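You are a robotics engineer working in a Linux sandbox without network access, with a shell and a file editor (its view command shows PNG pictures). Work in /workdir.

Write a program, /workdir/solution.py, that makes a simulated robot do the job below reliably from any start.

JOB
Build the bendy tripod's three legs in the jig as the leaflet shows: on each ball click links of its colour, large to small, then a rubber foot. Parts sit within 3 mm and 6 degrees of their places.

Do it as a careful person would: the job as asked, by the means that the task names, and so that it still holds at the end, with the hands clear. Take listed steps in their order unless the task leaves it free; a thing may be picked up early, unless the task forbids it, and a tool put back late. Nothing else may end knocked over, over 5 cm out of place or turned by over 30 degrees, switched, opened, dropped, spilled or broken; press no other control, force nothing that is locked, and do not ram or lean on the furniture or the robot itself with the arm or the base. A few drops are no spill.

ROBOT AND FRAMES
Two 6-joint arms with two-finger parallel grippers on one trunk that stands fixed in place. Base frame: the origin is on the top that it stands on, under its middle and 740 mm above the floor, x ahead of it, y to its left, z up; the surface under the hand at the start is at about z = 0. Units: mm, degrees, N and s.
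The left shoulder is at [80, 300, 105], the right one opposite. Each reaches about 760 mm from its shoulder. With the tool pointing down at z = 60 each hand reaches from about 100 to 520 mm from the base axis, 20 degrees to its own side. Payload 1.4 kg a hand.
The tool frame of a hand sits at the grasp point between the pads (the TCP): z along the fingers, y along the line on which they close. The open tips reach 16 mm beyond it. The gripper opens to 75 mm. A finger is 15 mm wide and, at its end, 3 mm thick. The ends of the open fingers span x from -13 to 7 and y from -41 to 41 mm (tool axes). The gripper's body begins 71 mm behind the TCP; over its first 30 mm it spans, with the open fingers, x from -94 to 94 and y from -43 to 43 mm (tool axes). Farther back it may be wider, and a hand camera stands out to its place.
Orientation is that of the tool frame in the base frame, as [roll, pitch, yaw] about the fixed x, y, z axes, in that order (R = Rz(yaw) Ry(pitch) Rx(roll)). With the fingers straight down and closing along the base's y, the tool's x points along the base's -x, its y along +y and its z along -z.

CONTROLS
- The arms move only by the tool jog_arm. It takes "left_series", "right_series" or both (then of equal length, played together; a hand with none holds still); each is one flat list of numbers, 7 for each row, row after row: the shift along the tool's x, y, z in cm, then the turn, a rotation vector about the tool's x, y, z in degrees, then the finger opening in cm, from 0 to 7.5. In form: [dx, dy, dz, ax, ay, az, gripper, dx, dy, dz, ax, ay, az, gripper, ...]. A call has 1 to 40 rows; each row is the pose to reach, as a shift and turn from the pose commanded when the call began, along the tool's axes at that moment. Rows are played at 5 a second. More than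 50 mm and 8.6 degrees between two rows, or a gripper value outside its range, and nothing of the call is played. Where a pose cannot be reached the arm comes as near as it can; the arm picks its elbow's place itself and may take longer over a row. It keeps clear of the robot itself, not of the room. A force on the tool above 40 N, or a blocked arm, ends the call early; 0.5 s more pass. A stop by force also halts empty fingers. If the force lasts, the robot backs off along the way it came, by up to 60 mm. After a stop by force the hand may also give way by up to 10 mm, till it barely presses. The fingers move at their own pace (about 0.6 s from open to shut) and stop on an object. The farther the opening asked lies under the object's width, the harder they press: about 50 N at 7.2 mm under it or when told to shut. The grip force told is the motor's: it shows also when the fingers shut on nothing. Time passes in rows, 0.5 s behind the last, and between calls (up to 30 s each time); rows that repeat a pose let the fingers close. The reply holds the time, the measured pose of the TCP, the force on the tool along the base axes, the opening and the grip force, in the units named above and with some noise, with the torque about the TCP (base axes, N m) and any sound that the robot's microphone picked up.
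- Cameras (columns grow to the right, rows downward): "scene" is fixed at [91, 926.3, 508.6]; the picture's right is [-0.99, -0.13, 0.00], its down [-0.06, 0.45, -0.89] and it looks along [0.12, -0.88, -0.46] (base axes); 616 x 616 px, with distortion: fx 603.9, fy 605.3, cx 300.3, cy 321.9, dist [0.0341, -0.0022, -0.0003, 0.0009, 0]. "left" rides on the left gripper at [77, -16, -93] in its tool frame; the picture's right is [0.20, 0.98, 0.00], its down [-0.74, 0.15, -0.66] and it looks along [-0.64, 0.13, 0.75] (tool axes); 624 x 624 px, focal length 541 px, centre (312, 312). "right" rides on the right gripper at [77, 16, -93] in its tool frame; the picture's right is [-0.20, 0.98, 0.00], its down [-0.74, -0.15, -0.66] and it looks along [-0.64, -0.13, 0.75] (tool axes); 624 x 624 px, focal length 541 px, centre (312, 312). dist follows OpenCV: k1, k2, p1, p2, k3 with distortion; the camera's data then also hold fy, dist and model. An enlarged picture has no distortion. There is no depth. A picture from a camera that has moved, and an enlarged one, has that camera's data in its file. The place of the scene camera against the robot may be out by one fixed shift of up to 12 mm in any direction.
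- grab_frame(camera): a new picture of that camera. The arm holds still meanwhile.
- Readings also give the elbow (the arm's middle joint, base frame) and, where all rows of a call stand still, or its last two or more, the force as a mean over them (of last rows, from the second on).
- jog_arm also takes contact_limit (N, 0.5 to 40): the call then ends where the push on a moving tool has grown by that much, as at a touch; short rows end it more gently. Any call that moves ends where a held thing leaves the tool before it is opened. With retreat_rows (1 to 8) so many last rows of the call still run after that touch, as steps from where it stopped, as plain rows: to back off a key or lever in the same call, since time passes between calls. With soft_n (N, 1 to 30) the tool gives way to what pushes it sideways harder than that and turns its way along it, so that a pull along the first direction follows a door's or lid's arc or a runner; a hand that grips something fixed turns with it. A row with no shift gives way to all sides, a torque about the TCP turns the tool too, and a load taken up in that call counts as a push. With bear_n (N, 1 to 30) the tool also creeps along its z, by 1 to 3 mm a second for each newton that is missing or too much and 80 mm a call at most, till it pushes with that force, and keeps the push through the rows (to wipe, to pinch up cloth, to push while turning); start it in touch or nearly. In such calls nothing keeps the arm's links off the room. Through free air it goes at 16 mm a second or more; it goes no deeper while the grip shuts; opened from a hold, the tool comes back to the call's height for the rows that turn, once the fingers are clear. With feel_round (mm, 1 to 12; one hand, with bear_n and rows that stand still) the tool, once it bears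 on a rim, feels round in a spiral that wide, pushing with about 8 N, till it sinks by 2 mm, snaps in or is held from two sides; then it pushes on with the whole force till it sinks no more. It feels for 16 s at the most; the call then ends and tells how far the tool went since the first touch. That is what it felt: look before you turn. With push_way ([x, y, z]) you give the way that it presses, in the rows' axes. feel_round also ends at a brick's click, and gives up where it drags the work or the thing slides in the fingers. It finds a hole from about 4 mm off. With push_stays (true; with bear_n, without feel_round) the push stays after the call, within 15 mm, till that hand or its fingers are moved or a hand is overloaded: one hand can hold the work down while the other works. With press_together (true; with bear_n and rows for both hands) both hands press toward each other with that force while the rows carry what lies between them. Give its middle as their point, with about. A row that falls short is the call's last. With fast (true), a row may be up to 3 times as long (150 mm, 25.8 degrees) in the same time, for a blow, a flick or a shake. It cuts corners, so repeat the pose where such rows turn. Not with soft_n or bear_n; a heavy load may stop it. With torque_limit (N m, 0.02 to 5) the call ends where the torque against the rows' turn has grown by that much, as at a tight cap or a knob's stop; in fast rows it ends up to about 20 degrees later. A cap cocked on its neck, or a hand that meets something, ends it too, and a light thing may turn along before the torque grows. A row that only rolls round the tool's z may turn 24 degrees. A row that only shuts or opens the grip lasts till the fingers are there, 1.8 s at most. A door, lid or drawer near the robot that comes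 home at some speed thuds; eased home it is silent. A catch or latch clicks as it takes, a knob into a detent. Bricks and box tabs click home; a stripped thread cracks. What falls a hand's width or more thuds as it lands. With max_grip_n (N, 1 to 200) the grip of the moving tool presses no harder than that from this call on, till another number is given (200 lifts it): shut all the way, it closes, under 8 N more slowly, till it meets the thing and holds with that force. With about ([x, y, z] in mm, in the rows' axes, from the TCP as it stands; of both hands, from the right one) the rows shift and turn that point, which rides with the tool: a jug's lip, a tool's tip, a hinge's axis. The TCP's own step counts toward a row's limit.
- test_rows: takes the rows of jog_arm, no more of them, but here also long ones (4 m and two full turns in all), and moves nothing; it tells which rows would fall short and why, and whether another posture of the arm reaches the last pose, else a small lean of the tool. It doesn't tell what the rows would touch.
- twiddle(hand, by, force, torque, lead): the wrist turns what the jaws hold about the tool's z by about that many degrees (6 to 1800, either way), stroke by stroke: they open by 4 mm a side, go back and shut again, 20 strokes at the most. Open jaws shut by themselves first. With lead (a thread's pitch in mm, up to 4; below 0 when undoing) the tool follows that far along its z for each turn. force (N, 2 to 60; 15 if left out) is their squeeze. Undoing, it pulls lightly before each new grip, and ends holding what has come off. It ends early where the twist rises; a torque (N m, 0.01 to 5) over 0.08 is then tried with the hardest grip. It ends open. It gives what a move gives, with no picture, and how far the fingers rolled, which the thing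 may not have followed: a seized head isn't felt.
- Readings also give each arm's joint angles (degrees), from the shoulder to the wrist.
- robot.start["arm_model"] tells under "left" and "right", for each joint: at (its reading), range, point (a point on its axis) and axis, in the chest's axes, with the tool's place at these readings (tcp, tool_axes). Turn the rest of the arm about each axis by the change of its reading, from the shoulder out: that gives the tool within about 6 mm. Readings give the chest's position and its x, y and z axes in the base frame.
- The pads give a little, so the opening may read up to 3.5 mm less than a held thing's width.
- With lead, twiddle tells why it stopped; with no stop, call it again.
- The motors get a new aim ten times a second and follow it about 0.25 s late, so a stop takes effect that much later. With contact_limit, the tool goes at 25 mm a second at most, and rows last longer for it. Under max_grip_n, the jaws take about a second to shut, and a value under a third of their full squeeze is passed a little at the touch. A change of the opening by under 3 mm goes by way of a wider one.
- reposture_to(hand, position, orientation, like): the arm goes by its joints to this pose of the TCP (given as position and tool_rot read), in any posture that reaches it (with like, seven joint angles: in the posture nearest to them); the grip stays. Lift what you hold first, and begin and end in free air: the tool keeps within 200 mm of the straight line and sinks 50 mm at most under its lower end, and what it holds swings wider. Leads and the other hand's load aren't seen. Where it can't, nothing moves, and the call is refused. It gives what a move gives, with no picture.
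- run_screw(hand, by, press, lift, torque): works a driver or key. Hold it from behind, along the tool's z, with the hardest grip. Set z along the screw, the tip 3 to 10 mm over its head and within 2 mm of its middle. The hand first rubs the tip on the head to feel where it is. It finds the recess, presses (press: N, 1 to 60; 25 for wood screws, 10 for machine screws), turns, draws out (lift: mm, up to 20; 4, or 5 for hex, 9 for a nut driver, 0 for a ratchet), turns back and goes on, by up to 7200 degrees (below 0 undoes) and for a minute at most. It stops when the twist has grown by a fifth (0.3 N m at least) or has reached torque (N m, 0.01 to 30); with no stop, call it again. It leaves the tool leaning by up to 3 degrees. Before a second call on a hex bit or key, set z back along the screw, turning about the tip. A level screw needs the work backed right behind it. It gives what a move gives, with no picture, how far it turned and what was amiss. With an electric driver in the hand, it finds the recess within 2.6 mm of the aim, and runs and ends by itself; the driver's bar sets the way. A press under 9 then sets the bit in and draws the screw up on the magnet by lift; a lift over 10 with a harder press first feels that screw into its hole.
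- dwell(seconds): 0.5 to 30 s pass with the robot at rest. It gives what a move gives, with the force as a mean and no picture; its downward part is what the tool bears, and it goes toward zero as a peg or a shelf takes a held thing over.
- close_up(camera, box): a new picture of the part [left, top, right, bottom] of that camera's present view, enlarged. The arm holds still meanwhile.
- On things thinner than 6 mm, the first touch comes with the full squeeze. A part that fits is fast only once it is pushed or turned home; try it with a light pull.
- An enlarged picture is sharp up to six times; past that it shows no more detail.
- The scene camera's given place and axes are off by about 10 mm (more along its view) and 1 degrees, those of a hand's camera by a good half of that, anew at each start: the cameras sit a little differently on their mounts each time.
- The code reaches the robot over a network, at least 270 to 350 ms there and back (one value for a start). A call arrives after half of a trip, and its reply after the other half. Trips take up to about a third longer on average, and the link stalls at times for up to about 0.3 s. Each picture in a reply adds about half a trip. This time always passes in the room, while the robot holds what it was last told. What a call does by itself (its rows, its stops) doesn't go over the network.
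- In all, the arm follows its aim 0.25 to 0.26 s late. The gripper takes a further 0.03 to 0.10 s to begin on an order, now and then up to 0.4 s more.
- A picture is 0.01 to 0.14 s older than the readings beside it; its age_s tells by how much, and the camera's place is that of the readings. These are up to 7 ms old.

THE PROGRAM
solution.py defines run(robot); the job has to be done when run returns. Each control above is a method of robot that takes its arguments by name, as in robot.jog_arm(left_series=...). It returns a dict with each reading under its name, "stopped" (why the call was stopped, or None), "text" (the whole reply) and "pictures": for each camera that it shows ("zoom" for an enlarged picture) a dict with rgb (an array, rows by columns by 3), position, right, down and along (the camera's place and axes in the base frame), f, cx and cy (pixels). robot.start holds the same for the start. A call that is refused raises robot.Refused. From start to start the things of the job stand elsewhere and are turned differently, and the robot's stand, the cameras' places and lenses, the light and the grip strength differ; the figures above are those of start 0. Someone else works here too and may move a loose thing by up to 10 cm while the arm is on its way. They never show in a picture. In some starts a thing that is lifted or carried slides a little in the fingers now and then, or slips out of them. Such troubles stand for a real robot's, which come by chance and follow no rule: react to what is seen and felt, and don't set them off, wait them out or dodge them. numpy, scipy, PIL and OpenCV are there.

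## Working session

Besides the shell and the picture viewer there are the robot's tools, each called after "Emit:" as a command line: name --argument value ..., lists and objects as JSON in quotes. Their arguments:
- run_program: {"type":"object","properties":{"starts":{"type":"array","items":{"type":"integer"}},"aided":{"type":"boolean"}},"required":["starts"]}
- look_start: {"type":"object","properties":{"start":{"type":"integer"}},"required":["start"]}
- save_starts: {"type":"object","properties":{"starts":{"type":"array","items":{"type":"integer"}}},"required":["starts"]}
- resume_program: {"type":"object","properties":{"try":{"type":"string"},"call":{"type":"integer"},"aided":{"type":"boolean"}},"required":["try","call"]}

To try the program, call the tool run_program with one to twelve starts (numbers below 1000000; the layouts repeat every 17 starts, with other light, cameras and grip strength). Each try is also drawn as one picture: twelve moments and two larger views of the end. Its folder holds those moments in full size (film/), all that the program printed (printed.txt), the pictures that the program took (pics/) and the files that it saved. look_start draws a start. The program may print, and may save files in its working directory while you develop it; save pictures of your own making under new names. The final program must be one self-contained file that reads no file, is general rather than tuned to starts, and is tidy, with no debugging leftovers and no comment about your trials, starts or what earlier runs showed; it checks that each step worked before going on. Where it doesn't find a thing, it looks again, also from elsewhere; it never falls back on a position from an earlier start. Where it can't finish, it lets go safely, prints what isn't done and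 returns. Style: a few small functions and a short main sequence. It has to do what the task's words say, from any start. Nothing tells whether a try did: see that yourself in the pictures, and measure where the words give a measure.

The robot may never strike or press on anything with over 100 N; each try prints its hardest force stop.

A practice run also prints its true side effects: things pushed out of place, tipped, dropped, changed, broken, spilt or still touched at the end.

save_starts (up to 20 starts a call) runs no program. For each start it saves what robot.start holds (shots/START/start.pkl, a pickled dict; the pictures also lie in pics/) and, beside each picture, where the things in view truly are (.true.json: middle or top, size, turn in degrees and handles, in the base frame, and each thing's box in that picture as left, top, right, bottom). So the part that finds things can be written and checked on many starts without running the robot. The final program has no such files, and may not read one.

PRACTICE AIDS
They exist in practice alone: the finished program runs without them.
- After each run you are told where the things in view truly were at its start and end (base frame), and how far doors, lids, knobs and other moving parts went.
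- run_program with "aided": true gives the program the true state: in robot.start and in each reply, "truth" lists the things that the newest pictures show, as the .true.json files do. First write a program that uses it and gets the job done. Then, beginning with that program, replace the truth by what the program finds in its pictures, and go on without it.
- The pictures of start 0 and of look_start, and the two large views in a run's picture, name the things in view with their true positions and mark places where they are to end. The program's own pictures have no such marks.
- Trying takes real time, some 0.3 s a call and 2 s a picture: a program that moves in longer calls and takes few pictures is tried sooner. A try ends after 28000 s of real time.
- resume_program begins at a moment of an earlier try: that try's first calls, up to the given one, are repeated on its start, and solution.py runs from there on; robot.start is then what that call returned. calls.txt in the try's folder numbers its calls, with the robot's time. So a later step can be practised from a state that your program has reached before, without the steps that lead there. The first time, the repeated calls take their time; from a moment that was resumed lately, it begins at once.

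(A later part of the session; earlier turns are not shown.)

```bash
cd /workdir && cmp keep/final2.py solution.py && echo same && wc -l solution.py && ls keep src dev runs | head -120 && diff -r keep/src_final2 src
```

```text
same
1499 solution.py
dev:
all.sh
ba.py
base.py
cal.py
col.py
drop.py
e1.py
e2.py
e3.py
e4.py
e5.py
e6.py
e7.py
e8.py
ed.py
exp.py
fing.py
held.py
hook.py
jm.py
jm2.py
last.py
layouts.py
mk.sh
mont.py
off.py
ov.py
p_plate.py
p_plate2.py
p_post.py
prof.py
r93.py
resume.py
span.py
stage.py
stats.py
survey_only.py
t.py
t_ba.py
t_fallen.py
t_held.py
t_hem.py
t_jog.py
t_lying.py
t_map.py
t_model.py
t_plan.py
t_plate.py
t_plate2.py
t_plate3.py
t_plate4.py
t_pnp.py
t_probe.py
t_probe2.py
t_probe3.py
t_probe4.py
t_probe5.py
t_probe6.py
t_rand.py
t_route.py
t_seat.py
t_stock.py
t_survey.py
t_tone.py
t_why.py
t_wide.py
vis.py

keep:
final1.py
final2.py
src_final1
src_final2

runs:
002_start9
003_start9
004_start9
005_start5
006_start15
007_start1
007_start12
008_start1
009_start1
010_start1
011_start0
011_start14
011_start15
011_start3
011_start5
011_start7
012_start15
013_start0
013_start14
013_start3
013_start7
014_start1
015_start4
016_start1
017_start0
017_start1
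017_start15
017_start2
017_start4
017_start7
018_start1
018_start2
019_start0
019_start15
019_start2
019_start7
020_start20
020_start22
020_start23
020_start25
020_start26
020_start27
020_start28
020_start29
diff -r keep/src_final2/d_plan.py src/d_plan.py
32c32
<     """How much farther than the robot insists on the hand stays from the foot, shoulder and upper arm that carry it."""
---
>     """How much farther than the robot insists on the hand stays from the upper arm, the base plates and the post."""
34,35c34,36
<     spheres = np.array([(81, -19 * arm.sign, -110, 16), (-31, 0, -171, 60)]
<                        + [(-3, sign * (opening / 2 + y), z, 10) for sign in (-1, 1) for y, z in ((30, -62), (15, -5))])
---
>     spheres = np.array([(82, -19 * arm.sign, -116, 16), (-51, 0, -129, 56)]
>                        + [(x, sign * (opening / 2 + y), z, r) for sign in (-1, 1)
>                           for x, y, z, r in ((-39, 4, -34, 25), (-2, 21, -54, 19))])
37,40c38,42
<     plate = arm.foot + np.linspace((0, -90, 20), (0, 90, 20), 5)[:, None] + 0 * shoulder
<     own = np.concatenate([np.linspace(shoulder, plate[2], 4)[:-1], np.linspace(shoulder, elbow, 12)[1:], plate])
<     gaps = np.linalg.norm(hand - own[:, :, None], axis=3) - np.r_[50, [43] * 18][:, None, None]
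<     return gaps.min(0) - spheres[:, 3]
---
>     x, y, z = np.moveaxis(hand, -1, 0)
>     gaps = [np.linalg.norm(hand - np.linspace(shoulder, elbow, 20)[:, :, None], axis=3).min(0) - 46,
>             beyond(abs(x - arm.foot[0]), abs(abs(y) - abs(arm.foot[1])) - 70, abs(z - 32)) - 37,
>             np.hypot(x, y) - 43]
>     return np.min(gaps, 0) - spheres[:, 3]
```

```bash
cd /workdir && wc -l keep/src_final2/* && cat keep/src_final2/a_*.py keep/src_final2/b_*.py
```

```text
  332 keep/src_final2/a_head.py
  309 keep/src_final2/b_vision.py
  296 keep/src_final2/c_bench.py
  241 keep/src_final2/d_plan.py
  321 keep/src_final2/e_steps.py
 1499 total
"""Builds the bendy tripod's three legs: on each ball its three links, large to small, then a rubber foot.

The hand cameras survey the table and calibrate the arms on what they see. Each part is then
picked, measured in the fingers, lined up with its ball in one picture and pressed till it snaps.
Lengths are in mm, angles in degrees, places in the base frame.
"""
import copy
import functools
import itertools
from collections import Counter, namedtuple

import cv2
import numpy as np
from scipy.optimize import least_squares
from scipy.sparse.csgraph import dijkstra
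from scipy.spatial.transform import Rotation

cv2.setNumThreads(1)

UP = np.array([0., 0., 1.])
KINDS = ('large', 'medium', 'small', 'foot')
STUD_TURN = {'orange': 0, 'teal': 120, 'white': 240}
STUD_RADIUS = 31.0
SEAT = {'stud': 0.0, 'large': 67.9, 'medium': 110.3, 'small': 148.4, 'foot': 182.7}

# Every piece is round: (radius, height) of its body's corners, and of the ball on top.
BODY = {'stud': [(16.0, 57.6), (16.5, 59.7)],
        'large': [(15.6, 0), (16.2, 1.5), (16.2, 16.3), (15.2, 20.5), (5.7, 36.6)],
        'medium': [(13.7, 0), (14.3, 1.2), (14.3, 16.0), (13.5, 19.4), (5.1, 33.4)],
        'small': [(11.4, 0), (12.2, 1.0), (12.3, 16.0), (11.5, 20.0), (3.9, 31.3)],
        'foot': [(11.8, 0), (12.4, 1.8), (12.5, 13.4), (11.4, 21.8), (8.7, 26.5), (4.5, 29.2), (0.1, 29.8)]}
BALL = {'stud': (11.35, 70.8), 'large': (9.7, 45.3), 'medium': (8.2, 41.2), 'small': (6.85, 37.2)}
WIDTH = {'large': 32.0, 'medium': 28.0, 'small': 24.0, 'foot': 24.0}
LENGTH = {'large': 55.0, 'medium': 49.5, 'small': 44.0, 'foot': 30.0}
WAIST = 11.0

Piece = namedtuple('Piece', 'kind colour base axis')


class Setback(Exception):
    """A step did not work; the message says why."""


class DeadEnd(Setback):
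    """A setback that another go would meet again."""


# ---------------------------------------------------------------- geometry

def unit(v):
    return v / np.linalg.norm(v, axis=-1, keepdims=True)


def heading(azimuth):
    a = np.radians(azimuth)
    return np.stack([np.cos(a), np.sin(a), 0 * a], -1)


def azimuth_of(v):
    return np.degrees(np.arctan2(v[..., 1], v[..., 0]))


def wrapped(angle):
    return (angle + 180) % 360 - 180


def turned(rotvec):
    return Rotation.from_rotvec(rotvec, degrees=True).as_matrix()


def rotvec_of(matrix):
    return Rotation.from_matrix(matrix).as_rotvec(degrees=True)


def leaning(azimuth, tilt):
    """Tool axes for fingers that point down and lean by tilt toward the azimuth."""
    angles = np.stack(np.broadcast_arrays(azimuth, 180 - np.asarray(tilt)), -1)
    return Rotation.from_euler('ZY', angles, degrees=True).as_matrix()


def carried(piece, shift, axes):
    return piece._replace(base=shift + axes @ piece.base, axis=axes @ piece.axis)


def middle(piece):
    return piece.base + piece.axis * (66 if piece.kind == 'stud' else 16)


def waist(piece):
    return piece.base + WAIST * piece.axis


def upright(piece):
    return piece.axis[2] > .8


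def on_its_side(piece):
    return abs(piece.axis[2]) < .8


def lowest(piece):
    """Height of the piece's lowest point."""
    rise, level = piece.axis[2], np.hypot(*piece.axis[:2])
    radius, height = BALL.get(piece.kind, (0, 0))
    return piece.base[2] + min(height * rise - radius, *(h * rise - r * level for r, h in BODY[piece.kind]))


def resting(piece, spot, axis):
    """The piece on the table with its waist over a spot."""
    piece = piece._replace(base=spot * (1, 1, 0) - WAIST * axis, axis=axis)
    return piece._replace(base=piece.base - lowest(piece) * UP)


def lying(piece, spot, azimuth):
    """The piece on its side, with its top toward the azimuth."""
    return resting(piece, spot, unit(heading(azimuth) - (.25 if piece.kind in BALL else 0) * UP))


def settled(piece):
    """A piece that was seen on the table, in the exact posture in which it can rest there."""
    if on_its_side(piece):
        return lying(piece, waist(piece), azimuth_of(piece.axis))
    return resting(piece, waist(piece), np.sign(piece.axis[2]) * UP)


def name(piece):
    return 'rubber foot' if piece.kind == 'foot' else f'{piece.kind} {piece.colour} link'


# ---------------------------------------------------------------- the arms

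UPPER_ARM, FOREARM, WRIST, TOOL = 264.05, 252.2, 74.0, np.array([44., 0., 165.])
LOWEST, HIGHEST = np.array([-130, -80, 42, -85, -82, -114]), np.array([130, 110, 168, 85, 82, 114])
# Outline of a finger: tool z, x of its back edge, thickness. Its front edge lies at x = 6.
FINGER = np.array([(16, -7, 3), (8, -13, 4), (0, -20, 5.5), (-8, -27, 7), (-14, -33, 9.5), (-20, -38, 12),
                   (-27, -44, 14), (-34, -49, 16), (-42, -55, 18.5), (-52, -74, 21), (-62, -94, 24)])
# An arm's errors: joint zeros, sag, the camera's shift and turn on its mount, the TCP's shift at the start.
ERROR_USUAL = np.repeat([0, .4, 0], [6, 4, 9])
ERROR_SIZE = np.repeat([.9, 3., .25, 6., .5, 2.5], [3, 3, 4, 3, 3, 3])


def forward(foot, q):
    """TCP, tool axes and the places of shoulder, elbow and both wrist joints, for rows of joint angles."""
    out = heading(q[..., 0])
    pitch = q[..., 1:4].sum(-1) - 180
    joints = [foot + 20 * out + 105 * UP]
    for length, lean in ((UPPER_ARM, q[..., 1]), (FOREARM, q[..., 1] + q[..., 2] - 13.75), (WRIST, pitch + 180)):
        lean = np.radians(lean)[..., None]
        joints.append(joints[-1] + length * (np.sin(lean) * out + np.cos(lean) * UP))
    swing = Rotation.from_euler('ZYX', np.stack([q[..., 0], pitch, q[..., 4]], -1), degrees=True).as_matrix()
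    axes = swing @ leaning(-q[..., 5], 0)
    return joints[-1] + axes @ TOOL, axes, joints


def inverse(foot, tcp, axes):
    """Joint angles for rows of tool poses; NaN where a pose is too far away."""
    wrist = tcp - axes @ TOOL - foot
    swing = azimuth_of(wrist)
    out, side = heading(swing), heading(swing + 90)
    x, z = axes[..., 0], axes[..., 2]
    pitch = np.arctan2(-(z * out).sum(-1), -z[..., 2])
    r = (wrist * out).sum(-1) - 20 + WRIST * np.sin(pitch)
    h = wrist[..., 2] - 105 + WRIST * np.cos(pitch)
    span = np.hypot(r, h)
    with np.errstate(invalid='ignore'):
        upper = np.arctan2(r, h) - np.arccos((UPPER_ARM ** 2 + span ** 2 - FOREARM ** 2) / (2 * UPPER_ARM * span))
    fore = np.degrees(np.arctan2(r - UPPER_ARM * np.sin(upper), h - UPPER_ARM * np.cos(upper))) % 360 + 13.75
    level = unit(np.cross(side, z))
    roll = np.arctan2((np.cross(level, x) * z).sum(-1), (level * x).sum(-1))
    upper, pitch, bend, roll = np.degrees([upper, pitch, np.arcsin((z * side).sum(-1)), roll])
    return np.stack([swing, upper, fore - upper, 180 + pitch - fore, bend, roll], -1)


def joint_error(q, errors):
    """How far the joints truly stand from their readings: wrong zeros, and sag under the arm's weight."""
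    upper, fore, hand, bend = np.sin(np.radians([q[..., 1], q[..., 1] + q[..., 2] - 13.75,
                                                 q[..., 1:4].sum(-1), q[..., 4]]))
    sag = np.stack([0 * upper, (upper + fore) * errors[6], fore * errors[7], hand * errors[8],
                    bend * errors[9], 0 * upper], -1)
    return errors[:6] + sag


def given_camera(picture):
    axes = np.transpose([picture['right'], picture['down'], picture['along']])
    return np.array(picture['position']), Rotation.from_matrix(axes).as_matrix()


class Arm:
    """One arm with its gripper and camera. Poses and joint angles are true ones, unless called read."""

    def __init__(self, robot, side):
        self.robot, self.side = robot, side
        self.sign = 1 if side == 'left' else -1
        self.foot = np.array([60., 300. * self.sign, 0.])
        self.parked = self.mirrored((35, -28, 102, 80, 0, 0))
        self.opening, self.held, self.sounds, self.stops = 75., None, [], 0
        self.fingertips, self.table_tone = [], None
        self.note(robot.start)
        self.start_q = self.read_q
        self.set_errors(ERROR_USUAL)
        (tcp, axes), (place, turn) = self.read_pose, given_camera(robot.start['pictures'][side])
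        self.given_mount = axes.T @ (place - tcp), axes.T @ turn

    def mirrored(self, q):
        """This arm's joint angles for a posture of the left arm."""
        return np.array(q, float) * (self.sign, 1, 1, 1, self.sign, self.sign)

    def heard(self, sound):
        return any(sound in line for line in self.sounds)

    def note(self, reply):
        self.read_pose = (np.array(reply[self.side + '_position']),
                          Rotation.from_euler('xyz', reply[self.side + '_tool_rot'], degrees=True).as_matrix())
        self.width, self.at_limit = reply[self.side + '_gripper_width'], 'out of reach' in reply['text']
        self.sounds += [line for line in reply['text'].splitlines() if line.startswith('heard')]

    @property
    def read_q(self):
        return inverse(self.foot, *self.read_pose)

    @property
    def q(self):
        return self.read_q + joint_error(self.read_q, self.errors)

    @property
    def pose(self):
        return forward(self.base, self.q)[:2]

    def set_errors(self, errors):
        self.errors, self.base = errors, self.base_for(errors)

    def base_for(self, errors):
        """Where the arm's foot must be taken to stand: the readings are nearly right at the start pose."""
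        read, true = forward(self.foot, np.array([self.start_q, self.start_q + errors[:6]]))[0]
        return self.foot + read - true + errors[16:19]

    def reading_at(self, q):
        return q - joint_error(q - self.errors[:6], self.errors)

    def leeway(self, q):
        """How far the joints stay from their ends."""
        read = self.reading_at(q)
        return np.nan_to_num(np.minimum(read - LOWEST, HIGHEST - read).min(-1), nan=-1)

    def joints_for(self, tcp, axes):
        q = inverse(self.base, tcp, axes)
        if np.isnan(q).any():
            raise Setback(f'a pose is too far for the {self.side} arm')
        return q

    def mount(self, errors):
        return self.given_mount[0] + errors[10:13], turned(errors[13:16]) @ self.given_mount[1]

    def camera(self, read_q, errors):
        tcp, axes, _ = forward(self.base_for(errors), read_q + joint_error(read_q, errors))
        place, turn = self.mount(errors)
        return tcp + axes @ place, axes @ turn

    def look(self):
        picture = self.robot.grab_frame(camera=self.side)['pictures'][self.side]
        place, turn = given_camera(picture)
        axes = turn @ self.given_mount[1].T
        self.read_pose = place - axes @ self.given_mount[0], axes
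        return View(self, picture)

    def jog(self, rows, **limits):
        """Sends rows of shift and turn along the tool's axes; returns why they were stopped, if they were."""
        series = [float(v) for row in rows for v in (*row[:3] / 10, *row[3:], self.opening / 10)]
        try:
            reply = self.robot.jog_arm(**{self.side + '_series': series}, **limits)
        except self.robot.Refused as refusal:
            raise Setback(f'a move was refused: {refusal}')
        self.note(reply)
        return reply['stopped']

    def play(self, rows, **limits):
        """Jogs, and makes sure that nothing stopped the arm or left its fingers."""
        stopped = self.jog(rows, **limits)
        if self.held and (stopped or self.width < WIDTH[self.held.kind] - 3):
            self.note(self.robot.dwell(seconds=1))
            if self.width < 5:
                lost, self.held = self.held, None
                self.jog(np.outer((-3, -6), np.r_[UP, 0, 0, 0]))  # the robot cuts the first move after a loss short
                raise Setback(f'the {name(lost)} slipped out')
        if stopped:
            self.stops += 1
            raise Setback(f'the {self.side} arm was stopped: {stopped}')

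    def follow(self, path, pace=1.):
        """Moves along a dense path of joint angles that begins where the arm is."""
        tcps, axes, _ = forward(self.foot, self.reading_at(path))
        steps = np.maximum(np.linalg.norm(np.diff(tcps, axis=0), axis=1) / 36,
                           np.linalg.norm(rotvec_of(axes[1:] @ axes[:-1].transpose(0, 2, 1)), axis=1) / 6.2)
        done = np.cumsum(steps) / pace
        count = int(done[-1]) + 1
        marks = np.searchsorted(done, np.linspace(0, done[-1], count + 1)[1:]) + 1
        for part in np.array_split(marks, (count + 24) // 25):
            tcp, now = self.read_pose
            self.play(np.c_[(tcps[part] - tcp) @ now, rotvec_of(now.T @ axes[part])])

    def swing_to(self, q):
        self.follow(np.linspace(self.q, q, 300))

    def slide_to(self, tcp, axes, within=None, pace=.5):
        """Moves the tool in a straight line; with a tolerance, corrects till it has truly got there."""
        lead = np.zeros(3)
        for gain in (1, .8, .7, .6, .6, .6):
            here, now = self.pose
            share = np.linspace(0, gain, 100)[:, None]
            line = here + share * (tcp - here)
            self.follow(self.joints_for(line, turned(share * rotvec_of(axes @ now.T)) @ now), pace)
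            here, now = self.pose
            lead += line[-1] - here
            if np.linalg.norm(lead) > 14:
                if not self.at_limit:
                    self.nudge(-lead)
                raise Setback(f'the {self.side} arm was held up')
            miss = max(np.linalg.norm((tcp - here) * (1, 1, .7)), np.linalg.norm(rotvec_of(axes @ now.T)))
            if within is None or miss < within:
                return
        if miss > within + 3:
            raise Setback(f'the {self.side} arm fell short')

    def nudge(self, shift):
        count = int(np.linalg.norm(shift) / 15) + 1
        self.play(np.linspace(np.zeros(6), np.r_[shift @ self.pose[1], 0, 0, 0], count + 1)[1:])

    def set_fingers(self, opening, **limits):
        self.opening = opening
        self.play(np.zeros((2, 6)), **limits)


# ---------------------------------------------------------------- seeing

RING = heading(np.arange(0., 360., 5.))[:, :2]
# For each piece: its fitted pose, the share of its visible outline that lies on edges, the share that is visible.
Fit = namedtuple('Fit', 'pieces support shown')


def ramp(x, none, full):
    return np.clip((x - none) / (full - none), 0, 1).astype(np.float32)


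def cover(mask, corners, margin=2):
    polygon = cv2.convexHull(np.clip(corners, -3000, 3000).round().astype(np.int32))
    cv2.fillConvexPoly(mask, polygon, 1)
    cv2.polylines(mask, [polygon], True, 1, 2 * margin)


class Photo:
    """A hand camera's pixels. Their layers are large, so only those of the latest photos are kept."""

    def __init__(self, arm, rgb):
        self.arm, self.rgb = arm, rgb

    @functools.lru_cache(maxsize=2)
    def layers(self):
        """The smoothed picture, its fine detail, and how much each pixel has of each colour, judged by the table's."""
        image = cv2.GaussianBlur(self.rgb.astype(np.float32), (0, 0), .8)
< truncated lines 366-371 >
...le(greenish[:, 0], 30)) < .03], 0)
        tone = tone - self.arm.table_tone
        some = tone[::4, ::4]
        near = (abs(some) < (.06, .1, 1)).all(2)
        red, blue, light = cv2.split(tone - np.median(some[near], 0) if near.mean() > .05 else tone)
        table = ramp(abs(red), .08, .05) * ramp(abs(blue), .13, .08) * ramp(light, -1.2, -.9)
        orange, teal = ramp(red, .5, .75), ramp(red, -.15, -.4)
        bright = np.maximum(ramp(light, -.5, -.3), ramp(blue, .12, .08) * ramp(light, -1.2, -.9))
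        return {'image': image, 'detail': log - cv2.GaussianBlur(log, (0, 0), 3),
                'table': table, 'orange': orange, 'teal': teal, 'grey': 1 - table - orange - teal,
                'white': ramp(red, .05, .1) * ramp(red, .4, .28) * ramp(blue, -.25, -.12) * bright,
                'black': ramp(light, -1.1, -1.5) * ramp(abs(red - .1), .45, .3),
                'disc': ramp(light, -.2, -.4) * ramp(abs(red - .15), .3, .2) * (1 - table)}


class View:
    """A photo, with the place from which it was taken and a mask of what it cannot show."""

    def __init__(self, arm, picture):
        self.arm, self.read_q, self.width, self.photo = arm, arm.read_q, arm.width, Photo(arm, picture['rgb'])
        self.focal, self.centre = picture['f'], np.array([picture['cx'], picture['cy']]) - .5
        self.aim()

    def layer(self, which):
        return self.photo.layers()[which]

    def probe(self, which, pixels):
        """A layer's values at a row or a table of pixels."""
        values = cv2.remap(self.layer(which), pixels.astype(np.float32).reshape(len(pixels), -1, 2), None,
                           cv2.INTER_LINEAR, borderMode=cv2.BORDER_REPLICATE)
        return values if pixels.ndim == 3 else values[:, 0]

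    def aim(self):
        """Places the camera by the arm's present calibration, and masks what the hand hides."""
        self.place, self.axes = self.arm.camera(self.read_q, self.arm.errors)
        self.blind = np.zeros(self.photo.rgb.shape[:2], np.uint8)
        hand = self.from_tool()
        for sign, section in itertools.product((-1, 1), (FINGER[:4], FINGER[3:9], FINGER[8:])):
            cover(self.blind, hand.project(np.array([(x, sign * (self.width / 2 + y), z) for z, back, thick in section
                                                     for x in (back, 6) for y in (0, thick)])), 3)
        cover(self.blind, hand.project(np.array(list(itertools.product((-94, 7), (-70, 70), (-62, -80))))), 3)
        return self

    def from_tool(self):
        """The same picture in the tool's frame, for what is between the fingers."""
        view = copy.copy(self)
        view.place, view.axes = self.arm.mount(self.arm.errors)
        view.blind = np.zeros_like(self.blind)
        return view

    def hide(self, pieces):
        """The same picture with these pieces masked."""
        view = copy.copy(self)
        view.blind = self.blind.copy()
        for piece in pieces:
            if (middle(piece) - self.place) @ self.axes[:, 2] > 40:
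                for polygon in outline(self, piece)[2]:
                    cover(view.blind, polygon, 3)
        return view

    def project(self, points):
        seen = (points - self.place) @ self.axes
        return self.centre + self.focal * seen[..., :2] / np.maximum(seen[..., 2:], 1)

    def scale(self, point):
        return self.focal / max((point - self.place) @ self.axes[:, 2], 1)

    def at_height(self, pixel, z):
        ray = self.axes @ np.r_[(pixel - self.centre) / self.focal, 1]
        return self.place + ray * (z - self.place[2]) / min(ray[2], -1e-3)

    def shows(self, pixels, blind=None):
        blind = self.blind if blind is None else blind
        column, row = np.clip(pixels, 0, len(blind) - 1).astype(int).T
        return ((pixels > 4) & (pixels < len(blind) - 5)).all(-1) & (blind[row, column] == 0)


def across(axis):
    """Two unit vectors at right angles to the axis and to each other."""
    return np.linalg.svd(axis[None])[2][1:]


def silhouette(view, points):
    """Evenly spread points on the edge of a convex body's picture, their outward normals and the corners."""
    pixels = view.project(points)
    order = cv2.convexHull(pixels.astype(np.float32), returnPoints=False)[:, 0]
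    order = np.r_[order, order[0]]
    sides = np.diff(pixels[order], axis=0)
    along = np.r_[0, np.cumsum(np.hypot(*sides.T) + 1e-9)]
    marks = np.linspace(1e-10, along[-1], int(np.clip(along[-1] / 3, 12, 120)), endpoint=False)
    normals = unit(sides[np.searchsorted(along, marks) - 1, ::-1] * (1, -1) + 1e-9)
    return np.transpose([np.interp(marks, along, c) for c in points[order].T]), normals, pixels[order]


def outline(view, piece):
    """Points and normals on the edge of a piece's picture, and the polygons that its body and its ball cover."""
    ring = RING @ across(piece.axis)
    shapes = [silhouette(view, np.vstack([piece.base + h * piece.axis + r * ring for r, h in BODY[piece.kind]]))]
    if piece.kind not in BALL:
        return shapes[0][0], shapes[0][1], [shapes[0][2]]
    radius, height = BALL[piece.kind]
    sight = piece.base + height * piece.axis - view.place
    nearer = min(radius ** 2 / (sight @ sight), .9)
    shapes.append(silhouette(view, view.place + (1 - nearer) * sight
                             + radius * np.sqrt(1 - nearer) * RING @ across(unit(sight))))
    outer = [(view.project(mine[0]) @ other[1].T - (view.project(other[0]) * other[1]).sum(1)).max(1) > 2
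             for mine, other in (shapes, shapes[::-1])]
    points, normals = (np.vstack([shape[i][keep] for shape, keep in zip(shapes, outer)]) for i in (0, 1))
    return points, normals, [shape[2] for shape in shapes]


def in_front(view, piece, others):
    distance = np.linalg.norm(middle(piece) - view.place)
    return [other for other in others if np.linalg.norm(middle(other) - view.place) < distance]


def visible_outlines(view, pieces):
    """For each piece the points and normals of its outline that nothing hides, and which share of it they are."""
    blind, result = view.blind.copy(), [None] * len(pieces)
    for i in np.argsort([np.linalg.norm(middle(piece) - view.place) for piece in pieces]):
        points, normals, polygons = outline(view, pieces[i])
        seen = view.shows(view.project(points), blind)
        result[i] = points[seen], normals[seen], seen.sum() / max(len(seen), 1)
        for polygon in polygons:
            cover(blind, polygon)
    return result


def edge_likeness(view, colour, pixels, normals):
    """How much each pixel looks like an edge with this colour on its inner side."""
    step = np.linalg.norm(view.probe('detail', pixels + normals) - view.probe('detail', pixels - normals), axis=-1)
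    inner, outer = (view.probe(colour, pixels + side * normals) for side in (-2.5, 2.5))
    return step / (step + .08) * np.maximum(.4 + inner - .7 * outer, .15)


def edge_offsets(view, colour, pixels, normals, reach):
    """How far along each normal the likeliest edge lies, and how good an edge it is."""
    offsets = np.arange(-reach - 1.5, reach + 1.6, .5)
    line = pixels[:, None] + offsets[:, None] * normals[:, None]
    values = view.probe('image', line)
    slope = np.linalg.norm(values[:, 4:] - values[:, :-4], axis=2)
    before, here, after = slope[:, :-2], slope[:, 1:-1], slope[:, 2:]
    likeness = edge_likeness(view, colour, line[:, 3:-3], normals[:, None]) * (here >= np.maximum(before, after))
    best = np.arange(len(pixels)), (likeness * (1 - .5 * (offsets[3:-3] / reach) ** 2)).argmax(1)
    peak = .25 * (before - after)[best] / np.minimum((before + after - 2 * here)[best], -1e-6)
    return offsets[3:-3][best[1]] + np.clip(peak, -.25, .25), likeness[best]


def best_shift(view, pieces, pivot, search):
    """The shift across the line of sight, of at most search, that puts most of the outlines on edges."""
    scale = view.scale(pivot)
    steps = np.linspace(-1, 1, 2 * int(min(search * scale / 2, 20)) + 3) * search * scale
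    shifts = np.array(list(itertools.product(steps, steps)))
    score = -1e-6 * np.hypot(*shifts.T)
    for piece, (points, normals, _) in zip(pieces, visible_outlines(view, pieces)):
        if len(points):
            score += edge_likeness(view, piece.colour, view.project(points[::2])[:, None] + shifts,
                                   normals[::2, None]).sum(0)
    return view.axes[:, :2] @ shifts[score.argmax()] / scale


def displaced(pieces, pivot, motion):
    """The pieces after a shift and a turn about the pivot."""
    turn = turned(motion[3:])
    return [carried(piece, pivot + motion[:3] - turn @ pivot, turn) for piece in pieces]


def fit(view, pieces, spread, search=0., play=2.):
    """Moves the pieces, as one body, till their outlines lie on the picture's edges.

    spread is the likely error of their pose (three shifts, three turns), search how far off it may be
    at worst, play how far an outline may still be from its edge after the search.
    """
    pivot = np.mean([middle(piece) for piece in pieces], 0)
    stiffness = 1 / np.square(spread)
    x = np.r_[best_shift(view, pieces, pivot, search) if search else np.zeros(3), 0, 0, 0]
    fine = max(1.5, .7 * view.scale(pivot))
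    for reach in np.geomspace(np.clip(play * view.scale(pivot), 1.5 * fine, 20), fine + .5, 5).round():
        moved = displaced(pieces, pivot, x)
        outlines = visible_outlines(view, moved)
        edges = [edge_offsets(view, piece.colour, view.project(points), normals, reach) if len(points) else ([], [])
                 for piece, (points, normals, _) in zip(moved, outlines)]
        points, normals = (np.vstack([o[i] for o in outlines]) for i in (0, 1))
        offsets, likeness = (np.concatenate([e[i] for e in edges]) for i in (0, 1))
        seen = (points - view.place) @ view.axes
        pull = np.c_[normals, -(normals * seen[:, :2]).sum(1) / seen[:, 2]] @ view.axes.T * view.focal / seen[:, 2:]
        slopes = np.c_[pull, np.radians(np.cross(points - pivot - x[:3], pull))]
        step = np.zeros(6)
        for _ in range(4):
            weight = ramp(likeness, .03, .3) / (1 + ((offsets - slopes @ step) / (reach / 4)) ** 2)
            step = np.linalg.solve(slopes.T * weight @ slopes + np.diag(stiffness),
                                   slopes.T @ (weight * offsets) - stiffness * x)
        x = x + step
    support = [(ramp(np.array(good), .05, .2) * ramp(np.abs(off), fine, fine / 2)).sum() / max(len(off), 1)
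               for off, good in edges]
    return Fit(displaced(pieces, pivot, x), support, [shown for _, _, shown in outlines])


def filled(view, piece):
    """How well the picture shows the piece's colour just inside its outline."""
    points, normals, _ = visible_outlines(view, [piece])[0]
    inside = view.project(points) - 2.5 * view.scale(middle(piece)) * normals
    return view.probe(piece.colour, inside).mean()


def blobs(view):
    """The round patches of a part's size: colour, pixel, and whether the table or the head's disc surrounds them."""
    found = []
    for colour in (*STUD_TURN, 'black'):
        mask = cv2.morphologyEx((view.layer(colour) > .5).astype(np.uint8), cv2.MORPH_CLOSE, np.ones((3, 3)))
        _, labels, sizes, _ = cv2.connectedComponentsWithStats(1 - mask, connectivity=4)
        mask[sizes[labels, cv2.CC_STAT_AREA] < 250] = 1
        depth = cv2.distanceTransform(mask & (1 - view.blind), cv2.DIST_L2, 5)
        rows, columns = np.nonzero((depth > 5) & (depth == cv2.dilate(depth, np.ones((15, 15)))))
        taken = []
        for radius, *pixel in sorted(zip(depth[rows, columns], columns, rows), reverse=True):
            if any(np.hypot(*(other - pixel)) < 1.5 * size for other, size in taken):
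                continue
            pixel = np.array(pixel)
            taken.append((pixel, radius))
            place = view.at_height(pixel, 13)
            around = pixel + (1.25 * radius + 4) * RING
            around = around[view.shows(around)]
            if 7 < radius / view.scale(place) < 22 and np.linalg.norm(place - view.place) < 800 and len(around) > 30:
                found += [(colour, pixel, ground) for ground in ('table', 'disc')
                          if view.probe(ground, around).mean() > .35]
    return found


def postures(view, pixel, piece, fallen):
    """The piece standing where a pixel shows it and, if it may have fallen, upside down and on its side."""
    yield piece._replace(base=view.at_height(pixel, middle(piece)[2] - 3) * (1, 1, 0))
    if fallen:
        inverted = resting(piece, piece.base, -UP)
        yield resting(piece, view.at_height(pixel, waist(inverted)[2] - 2), -UP)
        for azimuth in range(0, 360, 30):
            yield lying(piece, view.at_height(pixel, WIDTH[piece.kind] / 2), azimuth)


def freedom(piece, shift, lift):
    """The likely errors in the pose of a piece that rests on the table."""
    return (shift, shift, lift, *((1, 1, 12) if on_its_side(piece) else (.3, .3, .3)))


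def find_pieces(view, fallen=()):
    """The parts and the studs in a picture, with scores; fallen names the kinds and colours that need not stand."""
    found = []
    for colour, pixel, ground in blobs(view):
        kinds = {'table': KINDS[:3], 'disc': ('stud',)} if colour != 'black' else {'table': ('foot',), 'disc': ()}
        guesses = []
        for kind in kinds[ground]:
            for guess in postures(view, pixel, Piece(kind, colour, np.zeros(3), UP), (kind, colour) in fallen):
                (piece,), (support,), (shown,) = fit(view, [guess], freedom(guess, 30, 6), search=7, play=3)
                if shown > .55 and filled(view, piece) > .6:
                    lift = piece.base[2] - guess.base[2]
                    guesses.append((support - .3 * (1 - shown) - (lift / 35) ** 2 - .03 * (not upright(piece)), piece))
        found += [max(guesses, key=lambda guess: guess[0])] if guesses else []
    return [(score, piece) for score, piece in found if score > .55]


def find_fingertips(views):
    """Pairs of a fingertip's place on the tool and its direction from the camera, from pictures with one opening."""
    hand = views[0].from_tool()
    greys = [cv2.GaussianBlur(view.photo.rgb.mean(2, np.float32), (0, 0), .8) for view in views]
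    steady, pairs = np.percentile(greys, 75, axis=0), []
    for sign in (-1, 1) if hand.width > 20 else (0,):
        tip = np.array([5.5, sign * (hand.width / 2 + 1.2), 15.3])
        left, top = np.maximum(hand.project(tip).astype(int) - 70, 0)
        window = steady[top:top + 150, left:left + 140]
        dark = (window < np.percentile(window, [5, 70]).mean()).astype(np.uint8)
        _, labels, sizes, _ = cv2.connectedComponentsWithStats(dark)
        rows, columns = np.nonzero(labels == 1 + sizes[1:, cv2.CC_STAT_AREA].argmax())
        pixel = np.array([left + columns[rows < rows.min() + 3].mean(), top + rows.min() - .5])
        pairs.append((tip, (pixel - hand.centre) / hand.focal))
    return pairs
```

```bash
cd /workdir && cat keep/src_final2/c_*.py
```

```text
# ---------------------------------------------------------------- what stands on the table

Sighting = namedtuple('Sighting', 'arm read_q seen blur')
# Each piece as upright posts that enclose it: height of the top, radius.
POSTS = {'stud': [(60, 16.5), (82, 11.5)], 'large': [(27, 16.5), (55, 11)], 'medium': [(26, 14.5), (49.5, 9.5)],
         'small': [(25, 12.5), (44, 8)], 'foot': [(30, 12.5)]}
CELL, MAP_CORNER, MAP_SIZE = 4., np.array([-100., -700., 0.]), (225, 350)
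MAP_POINTS = MAP_CORNER + CELL * np.stack([*np.indices(MAP_SIZE), np.zeros(MAP_SIZE)], -1)


class Mark:
    """A piece and the sightings of it. Once the piece has gone from there, the mark only serves the calibration.

    trust is 1 for what the survey saw, and less for what only single pictures have shown since.
    """

    def __init__(self, piece, sightings, trust=1., failed=()):
        self.piece, self.sightings, self.trust = piece, sightings, trust
        self.there, self.failed = True, list(failed)

    def as_shown_in(self, view):
        """The piece where a view has sighted it, or else where it is thought to be."""
        seen = [view.place + view.axes @ s.seen for s in self.sightings if s.read_q is view.read_q]
        return self.piece._replace(base=self.piece.base + (seen[0] - middle(self.piece) if seen else 0))


def sighting(view, piece):
    """Where a camera saw a piece, in the camera's own frame; one of unknown kind is placed only roughly."""
    seen = (middle(piece) - view.place) @ view.axes
    sideways = (.5 if piece.kind else 2.5) + .003 * seen[2]
    return Sighting(view.arm, view.read_q, seen, (sideways, sideways, seen[2] * (.025 if piece.kind else 9)))


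def offset(view, expected, seen):
    """How far from where it is expected a piece was seen, beyond what one picture leaves open."""
    off, sight = middle(seen) - middle(expected), middle(seen) - view.place
    distance = np.linalg.norm(sight)
    return max(abs(off @ unit(sight)) - .08 * distance, np.linalg.norm(np.cross(off, unit(sight))) - .015 * distance)


def vacant(view, piece):
    """Whether the picture shows, from near enough, bare table where the piece should be."""
    scale = view.scale(middle(piece))
    pixels = view.project(middle(piece)) + scale * np.vstack([4 * RING, 10 * RING])
    return scale > 1.2 and view.shows(pixels).all() and view.probe('table', pixels).mean() > .9


def calibrate(arms, marks):
    """Adjusts the arms' errors and the marks' places so that they best explain all sightings."""
    size = len(ERROR_SIZE)
    middles = np.array([middle(mark.piece) for mark in marks])
    rows = [[(i, *s[1:]) for i, mark in enumerate(marks) for s in mark.sightings if s.arm is arm] for arm in arms]
    rows = [[np.array(column) for column in zip(*row)] for row in rows]

    def misfit(x):
        places = middles + np.pad(x[2 * size:].reshape(-1, 2), ((0, 0), (0, 1)))
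        parts = []
        for arm, errors, row in zip(arms, x[:2 * size].reshape(2, size), rows):
            if row:
                index, read_q, seen, blur = row
                place, axes = arm.camera(read_q, errors)
                expected = np.einsum('ni,nij->nj', places[index] - place, axes)
                off = (np.c_[expected[:, :2] * seen[:, 2:] / expected[:, 2:], expected[:, 2]] - seen) / blur
                parts.append(off / (1 + (off ** 2).sum(1, keepdims=True) / 9) ** .3)
            place, axes = arm.mount(errors)
            for tip, direction in arm.fingertips:
                seen = (tip - place) @ axes
                parts.append((seen[:2] - direction * seen[2]) / .25)
            parts.append((errors - ERROR_USUAL) / ERROR_SIZE)
        return np.concatenate([part.ravel() for part in parts] + [x[2 * size:] / 100])

    x = least_squares(misfit, np.r_[arms[0].errors, arms[1].errors, np.zeros(2 * len(marks))], ftol=1e-3).x
    for arm, errors in zip(arms, x[:2 * size].reshape(2, size)):
        arm.set_errors(errors)
    for mark, shift in zip(marks, x[2 * size:].reshape(-1, 2)):
        mark.piece = mark.piece._replace(base=mark.piece.base + [*shift, 0])


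def landmarks(found, gate):
    """Groups finds (score, piece, view) of one kind and colour that lie together; the best supported come first."""
    marks = []
    while found:
        groups = [[b for b in found if b[1][:2] == a[1][:2] and np.hypot(*(a[1].base - b[1].base)[:2]) < gate]
                  for a in found]
        group = max(groups, key=lambda group: sum(score for score, _, _ in group))
        piece = group[0][1]._replace(base=np.median([p.base for _, p, _ in group], 0) * (1, 1, 0), axis=UP)
        marks.append(Mark(piece, [sighting(view, seen) for _, seen, view in group]))
        found = [b for b in found if not any(b is member for member in group)
                 and (b[1].colour != piece.colour or np.hypot(*(b[1].base - piece.base)[:2]) > 20)]
    return marks


def calibrate_roughly(arms, views):
    """Makes the patches of colour that the views show fall together on the table."""
    patches = [(view, colour, pixel) for view in views for colour, pixel, ground in blobs(view) if ground == 'table']
    for gate in (70, 40, 20):
        for view in views:
            view.aim()
        found = [(1, Piece(None, colour, view.at_height(pixel, 16) * (1, 1, 0), UP), view)
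                 for view, colour, pixel in patches]
        calibrate(arms, [mark for mark in landmarks(found, gate) if len(mark.sightings) > 1])


def table_map(views):
    """For each cell of the table's plane: 1 where the table was seen, -1 where only something else, 0 if unseen."""
    points = MAP_POINTS.reshape(-1, 3)
    seen, bare = np.zeros((2, len(points)), bool)
    for view in views:
        pixels = view.project(points)
        shown = view.shows(pixels) & (np.linalg.norm(points - view.place, axis=1) < 900)
        seen |= shown
        bare |= shown & (view.probe('table', pixels.reshape(*MAP_SIZE, 2)).ravel() > .5)
    return (2. * bare - seen).reshape(MAP_SIZE).astype(np.float32)


def find_leaflet(ground):
    """Middle of the leaflet's lower edge and the azimuth in which it leans back."""
    offsets = CELL * (np.indices((131, 131)) - 65).transpose(1, 2, 0)
    best = -np.inf, None, None
    for azimuth in np.arange(-70., 71., 2.):
        behind, along = offsets @ heading(azimuth)[:2], abs(offsets @ heading(azimuth + 90)[:2])
        pattern = (abs(behind) < 32) * np.where(behind < 0, along < 240, 4. * (along < 240) - 5. * (along < 210))
        score = cv2.filter2D(ground, -1, pattern.astype(np.float32), borderType=cv2.BORDER_CONSTANT)
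        cell = np.unravel_index(score.argmax(), score.shape)
        best = max(best, (score[cell], MAP_POINTS[cell], azimuth), key=lambda entry: entry[0])
    return best[1:]


def find_wall(ground, lean):
    """The normal and the distance of the table's edge behind the leaflet, where a wall may rise."""
    normals = heading(lean + np.arange(-15, 16))
    depths = MAP_POINTS[cv2.erode((ground > 0).astype(np.uint8), np.ones((7, 7))) > 0] @ normals.T
    best = (depths > depths.max(0) - 12).sum(0).argmax()
    return normals[best], depths[:, best].max()


def find_studs(marks):
    """The two or three best seen studs of different colours that stand as far apart as those on the head."""
    studs = [[mark for mark in marks if mark.piece[:2] == ('stud', colour)] for colour in STUD_TURN]
    heads = [list(head) for count in (3, 2) for some in itertools.combinations(studs, count)
             for head in itertools.product(*some)
             if all(abs(np.linalg.norm(a.piece.base - b.piece.base) - STUD_RADIUS * np.sqrt(3)) < 7
                    for a, b in itertools.combinations(head, 2))]
    return max(heads, key=lambda head: sum(len(mark.sightings) for mark in head), default=[])


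def head_pose(studs):
    """Centre of the head, and the azimuth of its orange stud, from two or three studs."""
    places = np.array([complex(*stud.base[:2]) for stud in studs])
    model = STUD_RADIUS * np.exp(1j * np.radians([STUD_TURN[stud.colour] for stud in studs]))
    turn = np.angle(((places - places.mean()) * (model - model.mean()).conj()).sum())
    centre = places.mean() - model.mean() * np.exp(1j * turn)
    return np.array([centre.real, centre.imag, 0]), np.degrees(turn)


def posts(piece):
    """Upright posts that enclose a piece: x, y, height of the top, radius."""
    if upright(piece):
        return [(*(piece.base + h * UP), r) for h, r in POSTS[piece.kind]]
    return [(*(piece.base + max(h - 13, 11) * piece.axis + (r + 2) * UP), r + 3) for h, r in POSTS[piece.kind]]


def beyond(*gaps):
    """Distance to a convex body, from how far a point lies beyond each of its faces."""
    return np.sqrt(sum(np.maximum(gap, 0) ** 2 for gap in gaps))


class Bench:
    """What is known of the table: the head with what is built on it, the loose parts and the leaflet."""

    def __init__(self, robot):
        self.arms = [Arm(robot, 'left'), Arm(robot, 'right')]
        self.marks, self.studs = [], []
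        self.built = dict.fromkeys(STUD_TURN, 0)
        self.ground = self.leaflet = self.wall = None
        self.searches = Counter()

    @property
    def head(self):
        return head_pose([mark.piece for mark in self.studs])

    def other(self, arm):
        return self.arms[arm is self.arms[0]]

    def loose(self, kind=None, colour=None):
        return [mark for mark in self.marks if mark.there and (kind is None or mark.piece[:2] == (kind, colour))]

    def with_only(self, marks):
        """The bench as it would be with no loose parts but these."""
        bench = copy.copy(self)
        bench.marks = marks
        return bench

    def needed(self, kind, colour):
        """How many such parts the legs still lack."""
        return sum(self.built[leg] <= KINDS.index(kind) for leg in STUD_TURN if colour in (leg, 'black'))

    def likeliest(self, kind, colour):
        return sorted(self.loose(kind, colour), key=lambda mark: -mark.trust)[:self.needed(kind, colour)]

    def accounted_for(self, kind, colour, trust=0.):
        """Whether all parts of this sort are known with that much trust."""
        return sum(mark.trust >= trust for mark in self.loose(kind, colour)) >= self.needed(kind, colour)

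    def seat(self, leg, kind):
        """The piece of this kind as it is to sit on a leg."""
        centre, turn = self.head
        base = centre + STUD_RADIUS * heading(turn + STUD_TURN[leg]) + SEAT[kind] * UP
        return Piece(kind, 'black' if kind == 'foot' else leg, base, UP)

    def leg(self, leg):
        return [self.seat(leg, kind) for kind in ('stud', *KINDS[:self.built[leg]])]

    def legs(self):
        return [piece for leg in STUD_TURN for piece in self.leg(leg)]

    def fixed_distance(self, points):
        """How far points are from the jig, its brackets, the head, the leaflet, the wall and the robot's post."""
        height = points[..., 2]
        (centre, turn), (edge, lean), (normal, depth) = self.head, self.leaflet, self.wall
        u, v = ((points - centre) @ heading(turn + quarter) for quarter in (0, 90))
        behind, along = ((points - edge) @ heading(lean + quarter) for quarter in (0, 90))
        return np.min([beyond(abs(u) - 53, abs(v) - 53, height - 46), beyond(abs(u) - 12, abs(v) - 73, height - 4),
                       beyond(np.hypot(u, v) - 49, height - 58),
                       beyond(abs(along) - 210, .45 * height - .89 * behind, height - 265, behind - 193),
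                       beyond(depth - points @ normal),
                       beyond(np.hypot(points[..., 0], points[..., 1]) - np.where(height < 85, 51, 35))], 0)

    def distance(self, points, spare=None):
        """How far points are from everything on the table, but for what stands at the place spare."""
        standing = [post for piece in self.legs() + [mark.piece for mark in self.loose()]
                    if spare is None or np.hypot(*(waist(piece) - spare)[:2]) > 16 for post in posts(piece)]
        nearest = self.fixed_distance(points)
        x, y, z = np.moveaxis(points, -1, 0).copy()
        for post_x, post_y, top, radius in standing:
            nearest = np.minimum(nearest, beyond(np.hypot(x - post_x, y - post_y) - radius, z - top))
        return nearest

    def plausible(self, piece):
        """Whether a loose part can be there."""
        spot = waist(piece) * (1, 1, 0)
        around = self.ground[np.linalg.norm(MAP_POINTS - spot, axis=2) < 30]
        return self.fixed_distance(spot) > 6 and (around > 0).any()

    def calibrate(self):
        calibrate(self.arms, [mark for mark in self.marks + self.studs if mark.sightings])

    def map_table(self, views):
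        self.ground = table_map([view.aim() for view in views])
        self.leaflet = find_leaflet(self.ground)
        self.wall = find_wall(self.ground, self.leaflet[1])

    def take_stock(self, views):
        """Calibrates the arms on the views and finds the head, the leaflet and the parts; false if there is no head."""
        for arm, shut in itertools.product(self.arms, (True, False)):
            arm.fingertips += find_fingertips([view for view in views if view.arm is arm and (view.width < 20) == shut])
        calibrate_roughly(self.arms, views)
        marks = landmarks([(*find, view) for view in views for find in find_pieces(view.aim())], 18)
        self.studs = find_studs(marks)
        if not self.studs:
            return False
        self.map_table(views)
        for mark in marks:
            if mark.piece.kind != 'stud' and self.plausible(mark.piece) and not self.accounted_for(*mark.piece[:2]):
                self.marks.append(mark)
        self.calibrate()
        self.map_table(views)
        return True

    def see_parts(self, view):
        """Brings the loose parts up to date with a view; tells whether any has been moved."""
        known = self.loose()
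        for mark in known:
            mark.there = not vacant(view, mark.piece)
        sorts = {self.seat(leg, kind)[:2] for leg in STUD_TURN for kind in KINDS}
        disturbed = {sort for sort in sorts if not self.accounted_for(*sort, trust=1)}
        for score, piece in find_pieces(view.hide(self.legs()), disturbed):
            distance = np.linalg.norm(piece.base - view.place)
            if piece.kind == 'stud' or not self.needed(*piece[:2]) or not self.plausible(piece):
                continue
            trust = score - distance / 3000
            offsets = {mark: offset(view, mark.piece, piece) for mark in self.loose()
                       if mark.piece.colour == piece.colour}
            near = [mark for mark in sorted(offsets, key=offsets.get) if offsets[mark] < 21]
            same = [mark for mark in near if mark.piece.kind == piece.kind and mark.piece.axis @ piece.axis > .94
                    and (mark.trust >= trust or offsets[mark] < 9)]
            if same:
                same[0].sightings.append(sighting(view, piece))
                same[0].trust = max(same[0].trust, trust)
            elif score > .72 and distance < 700 and all(mark.trust < trust for mark in near):
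                for mark in near:
                    mark.there = False
                self.marks.append(Mark(settled(piece), [sighting(view, piece)], trust))
        return self.loose() != known
```

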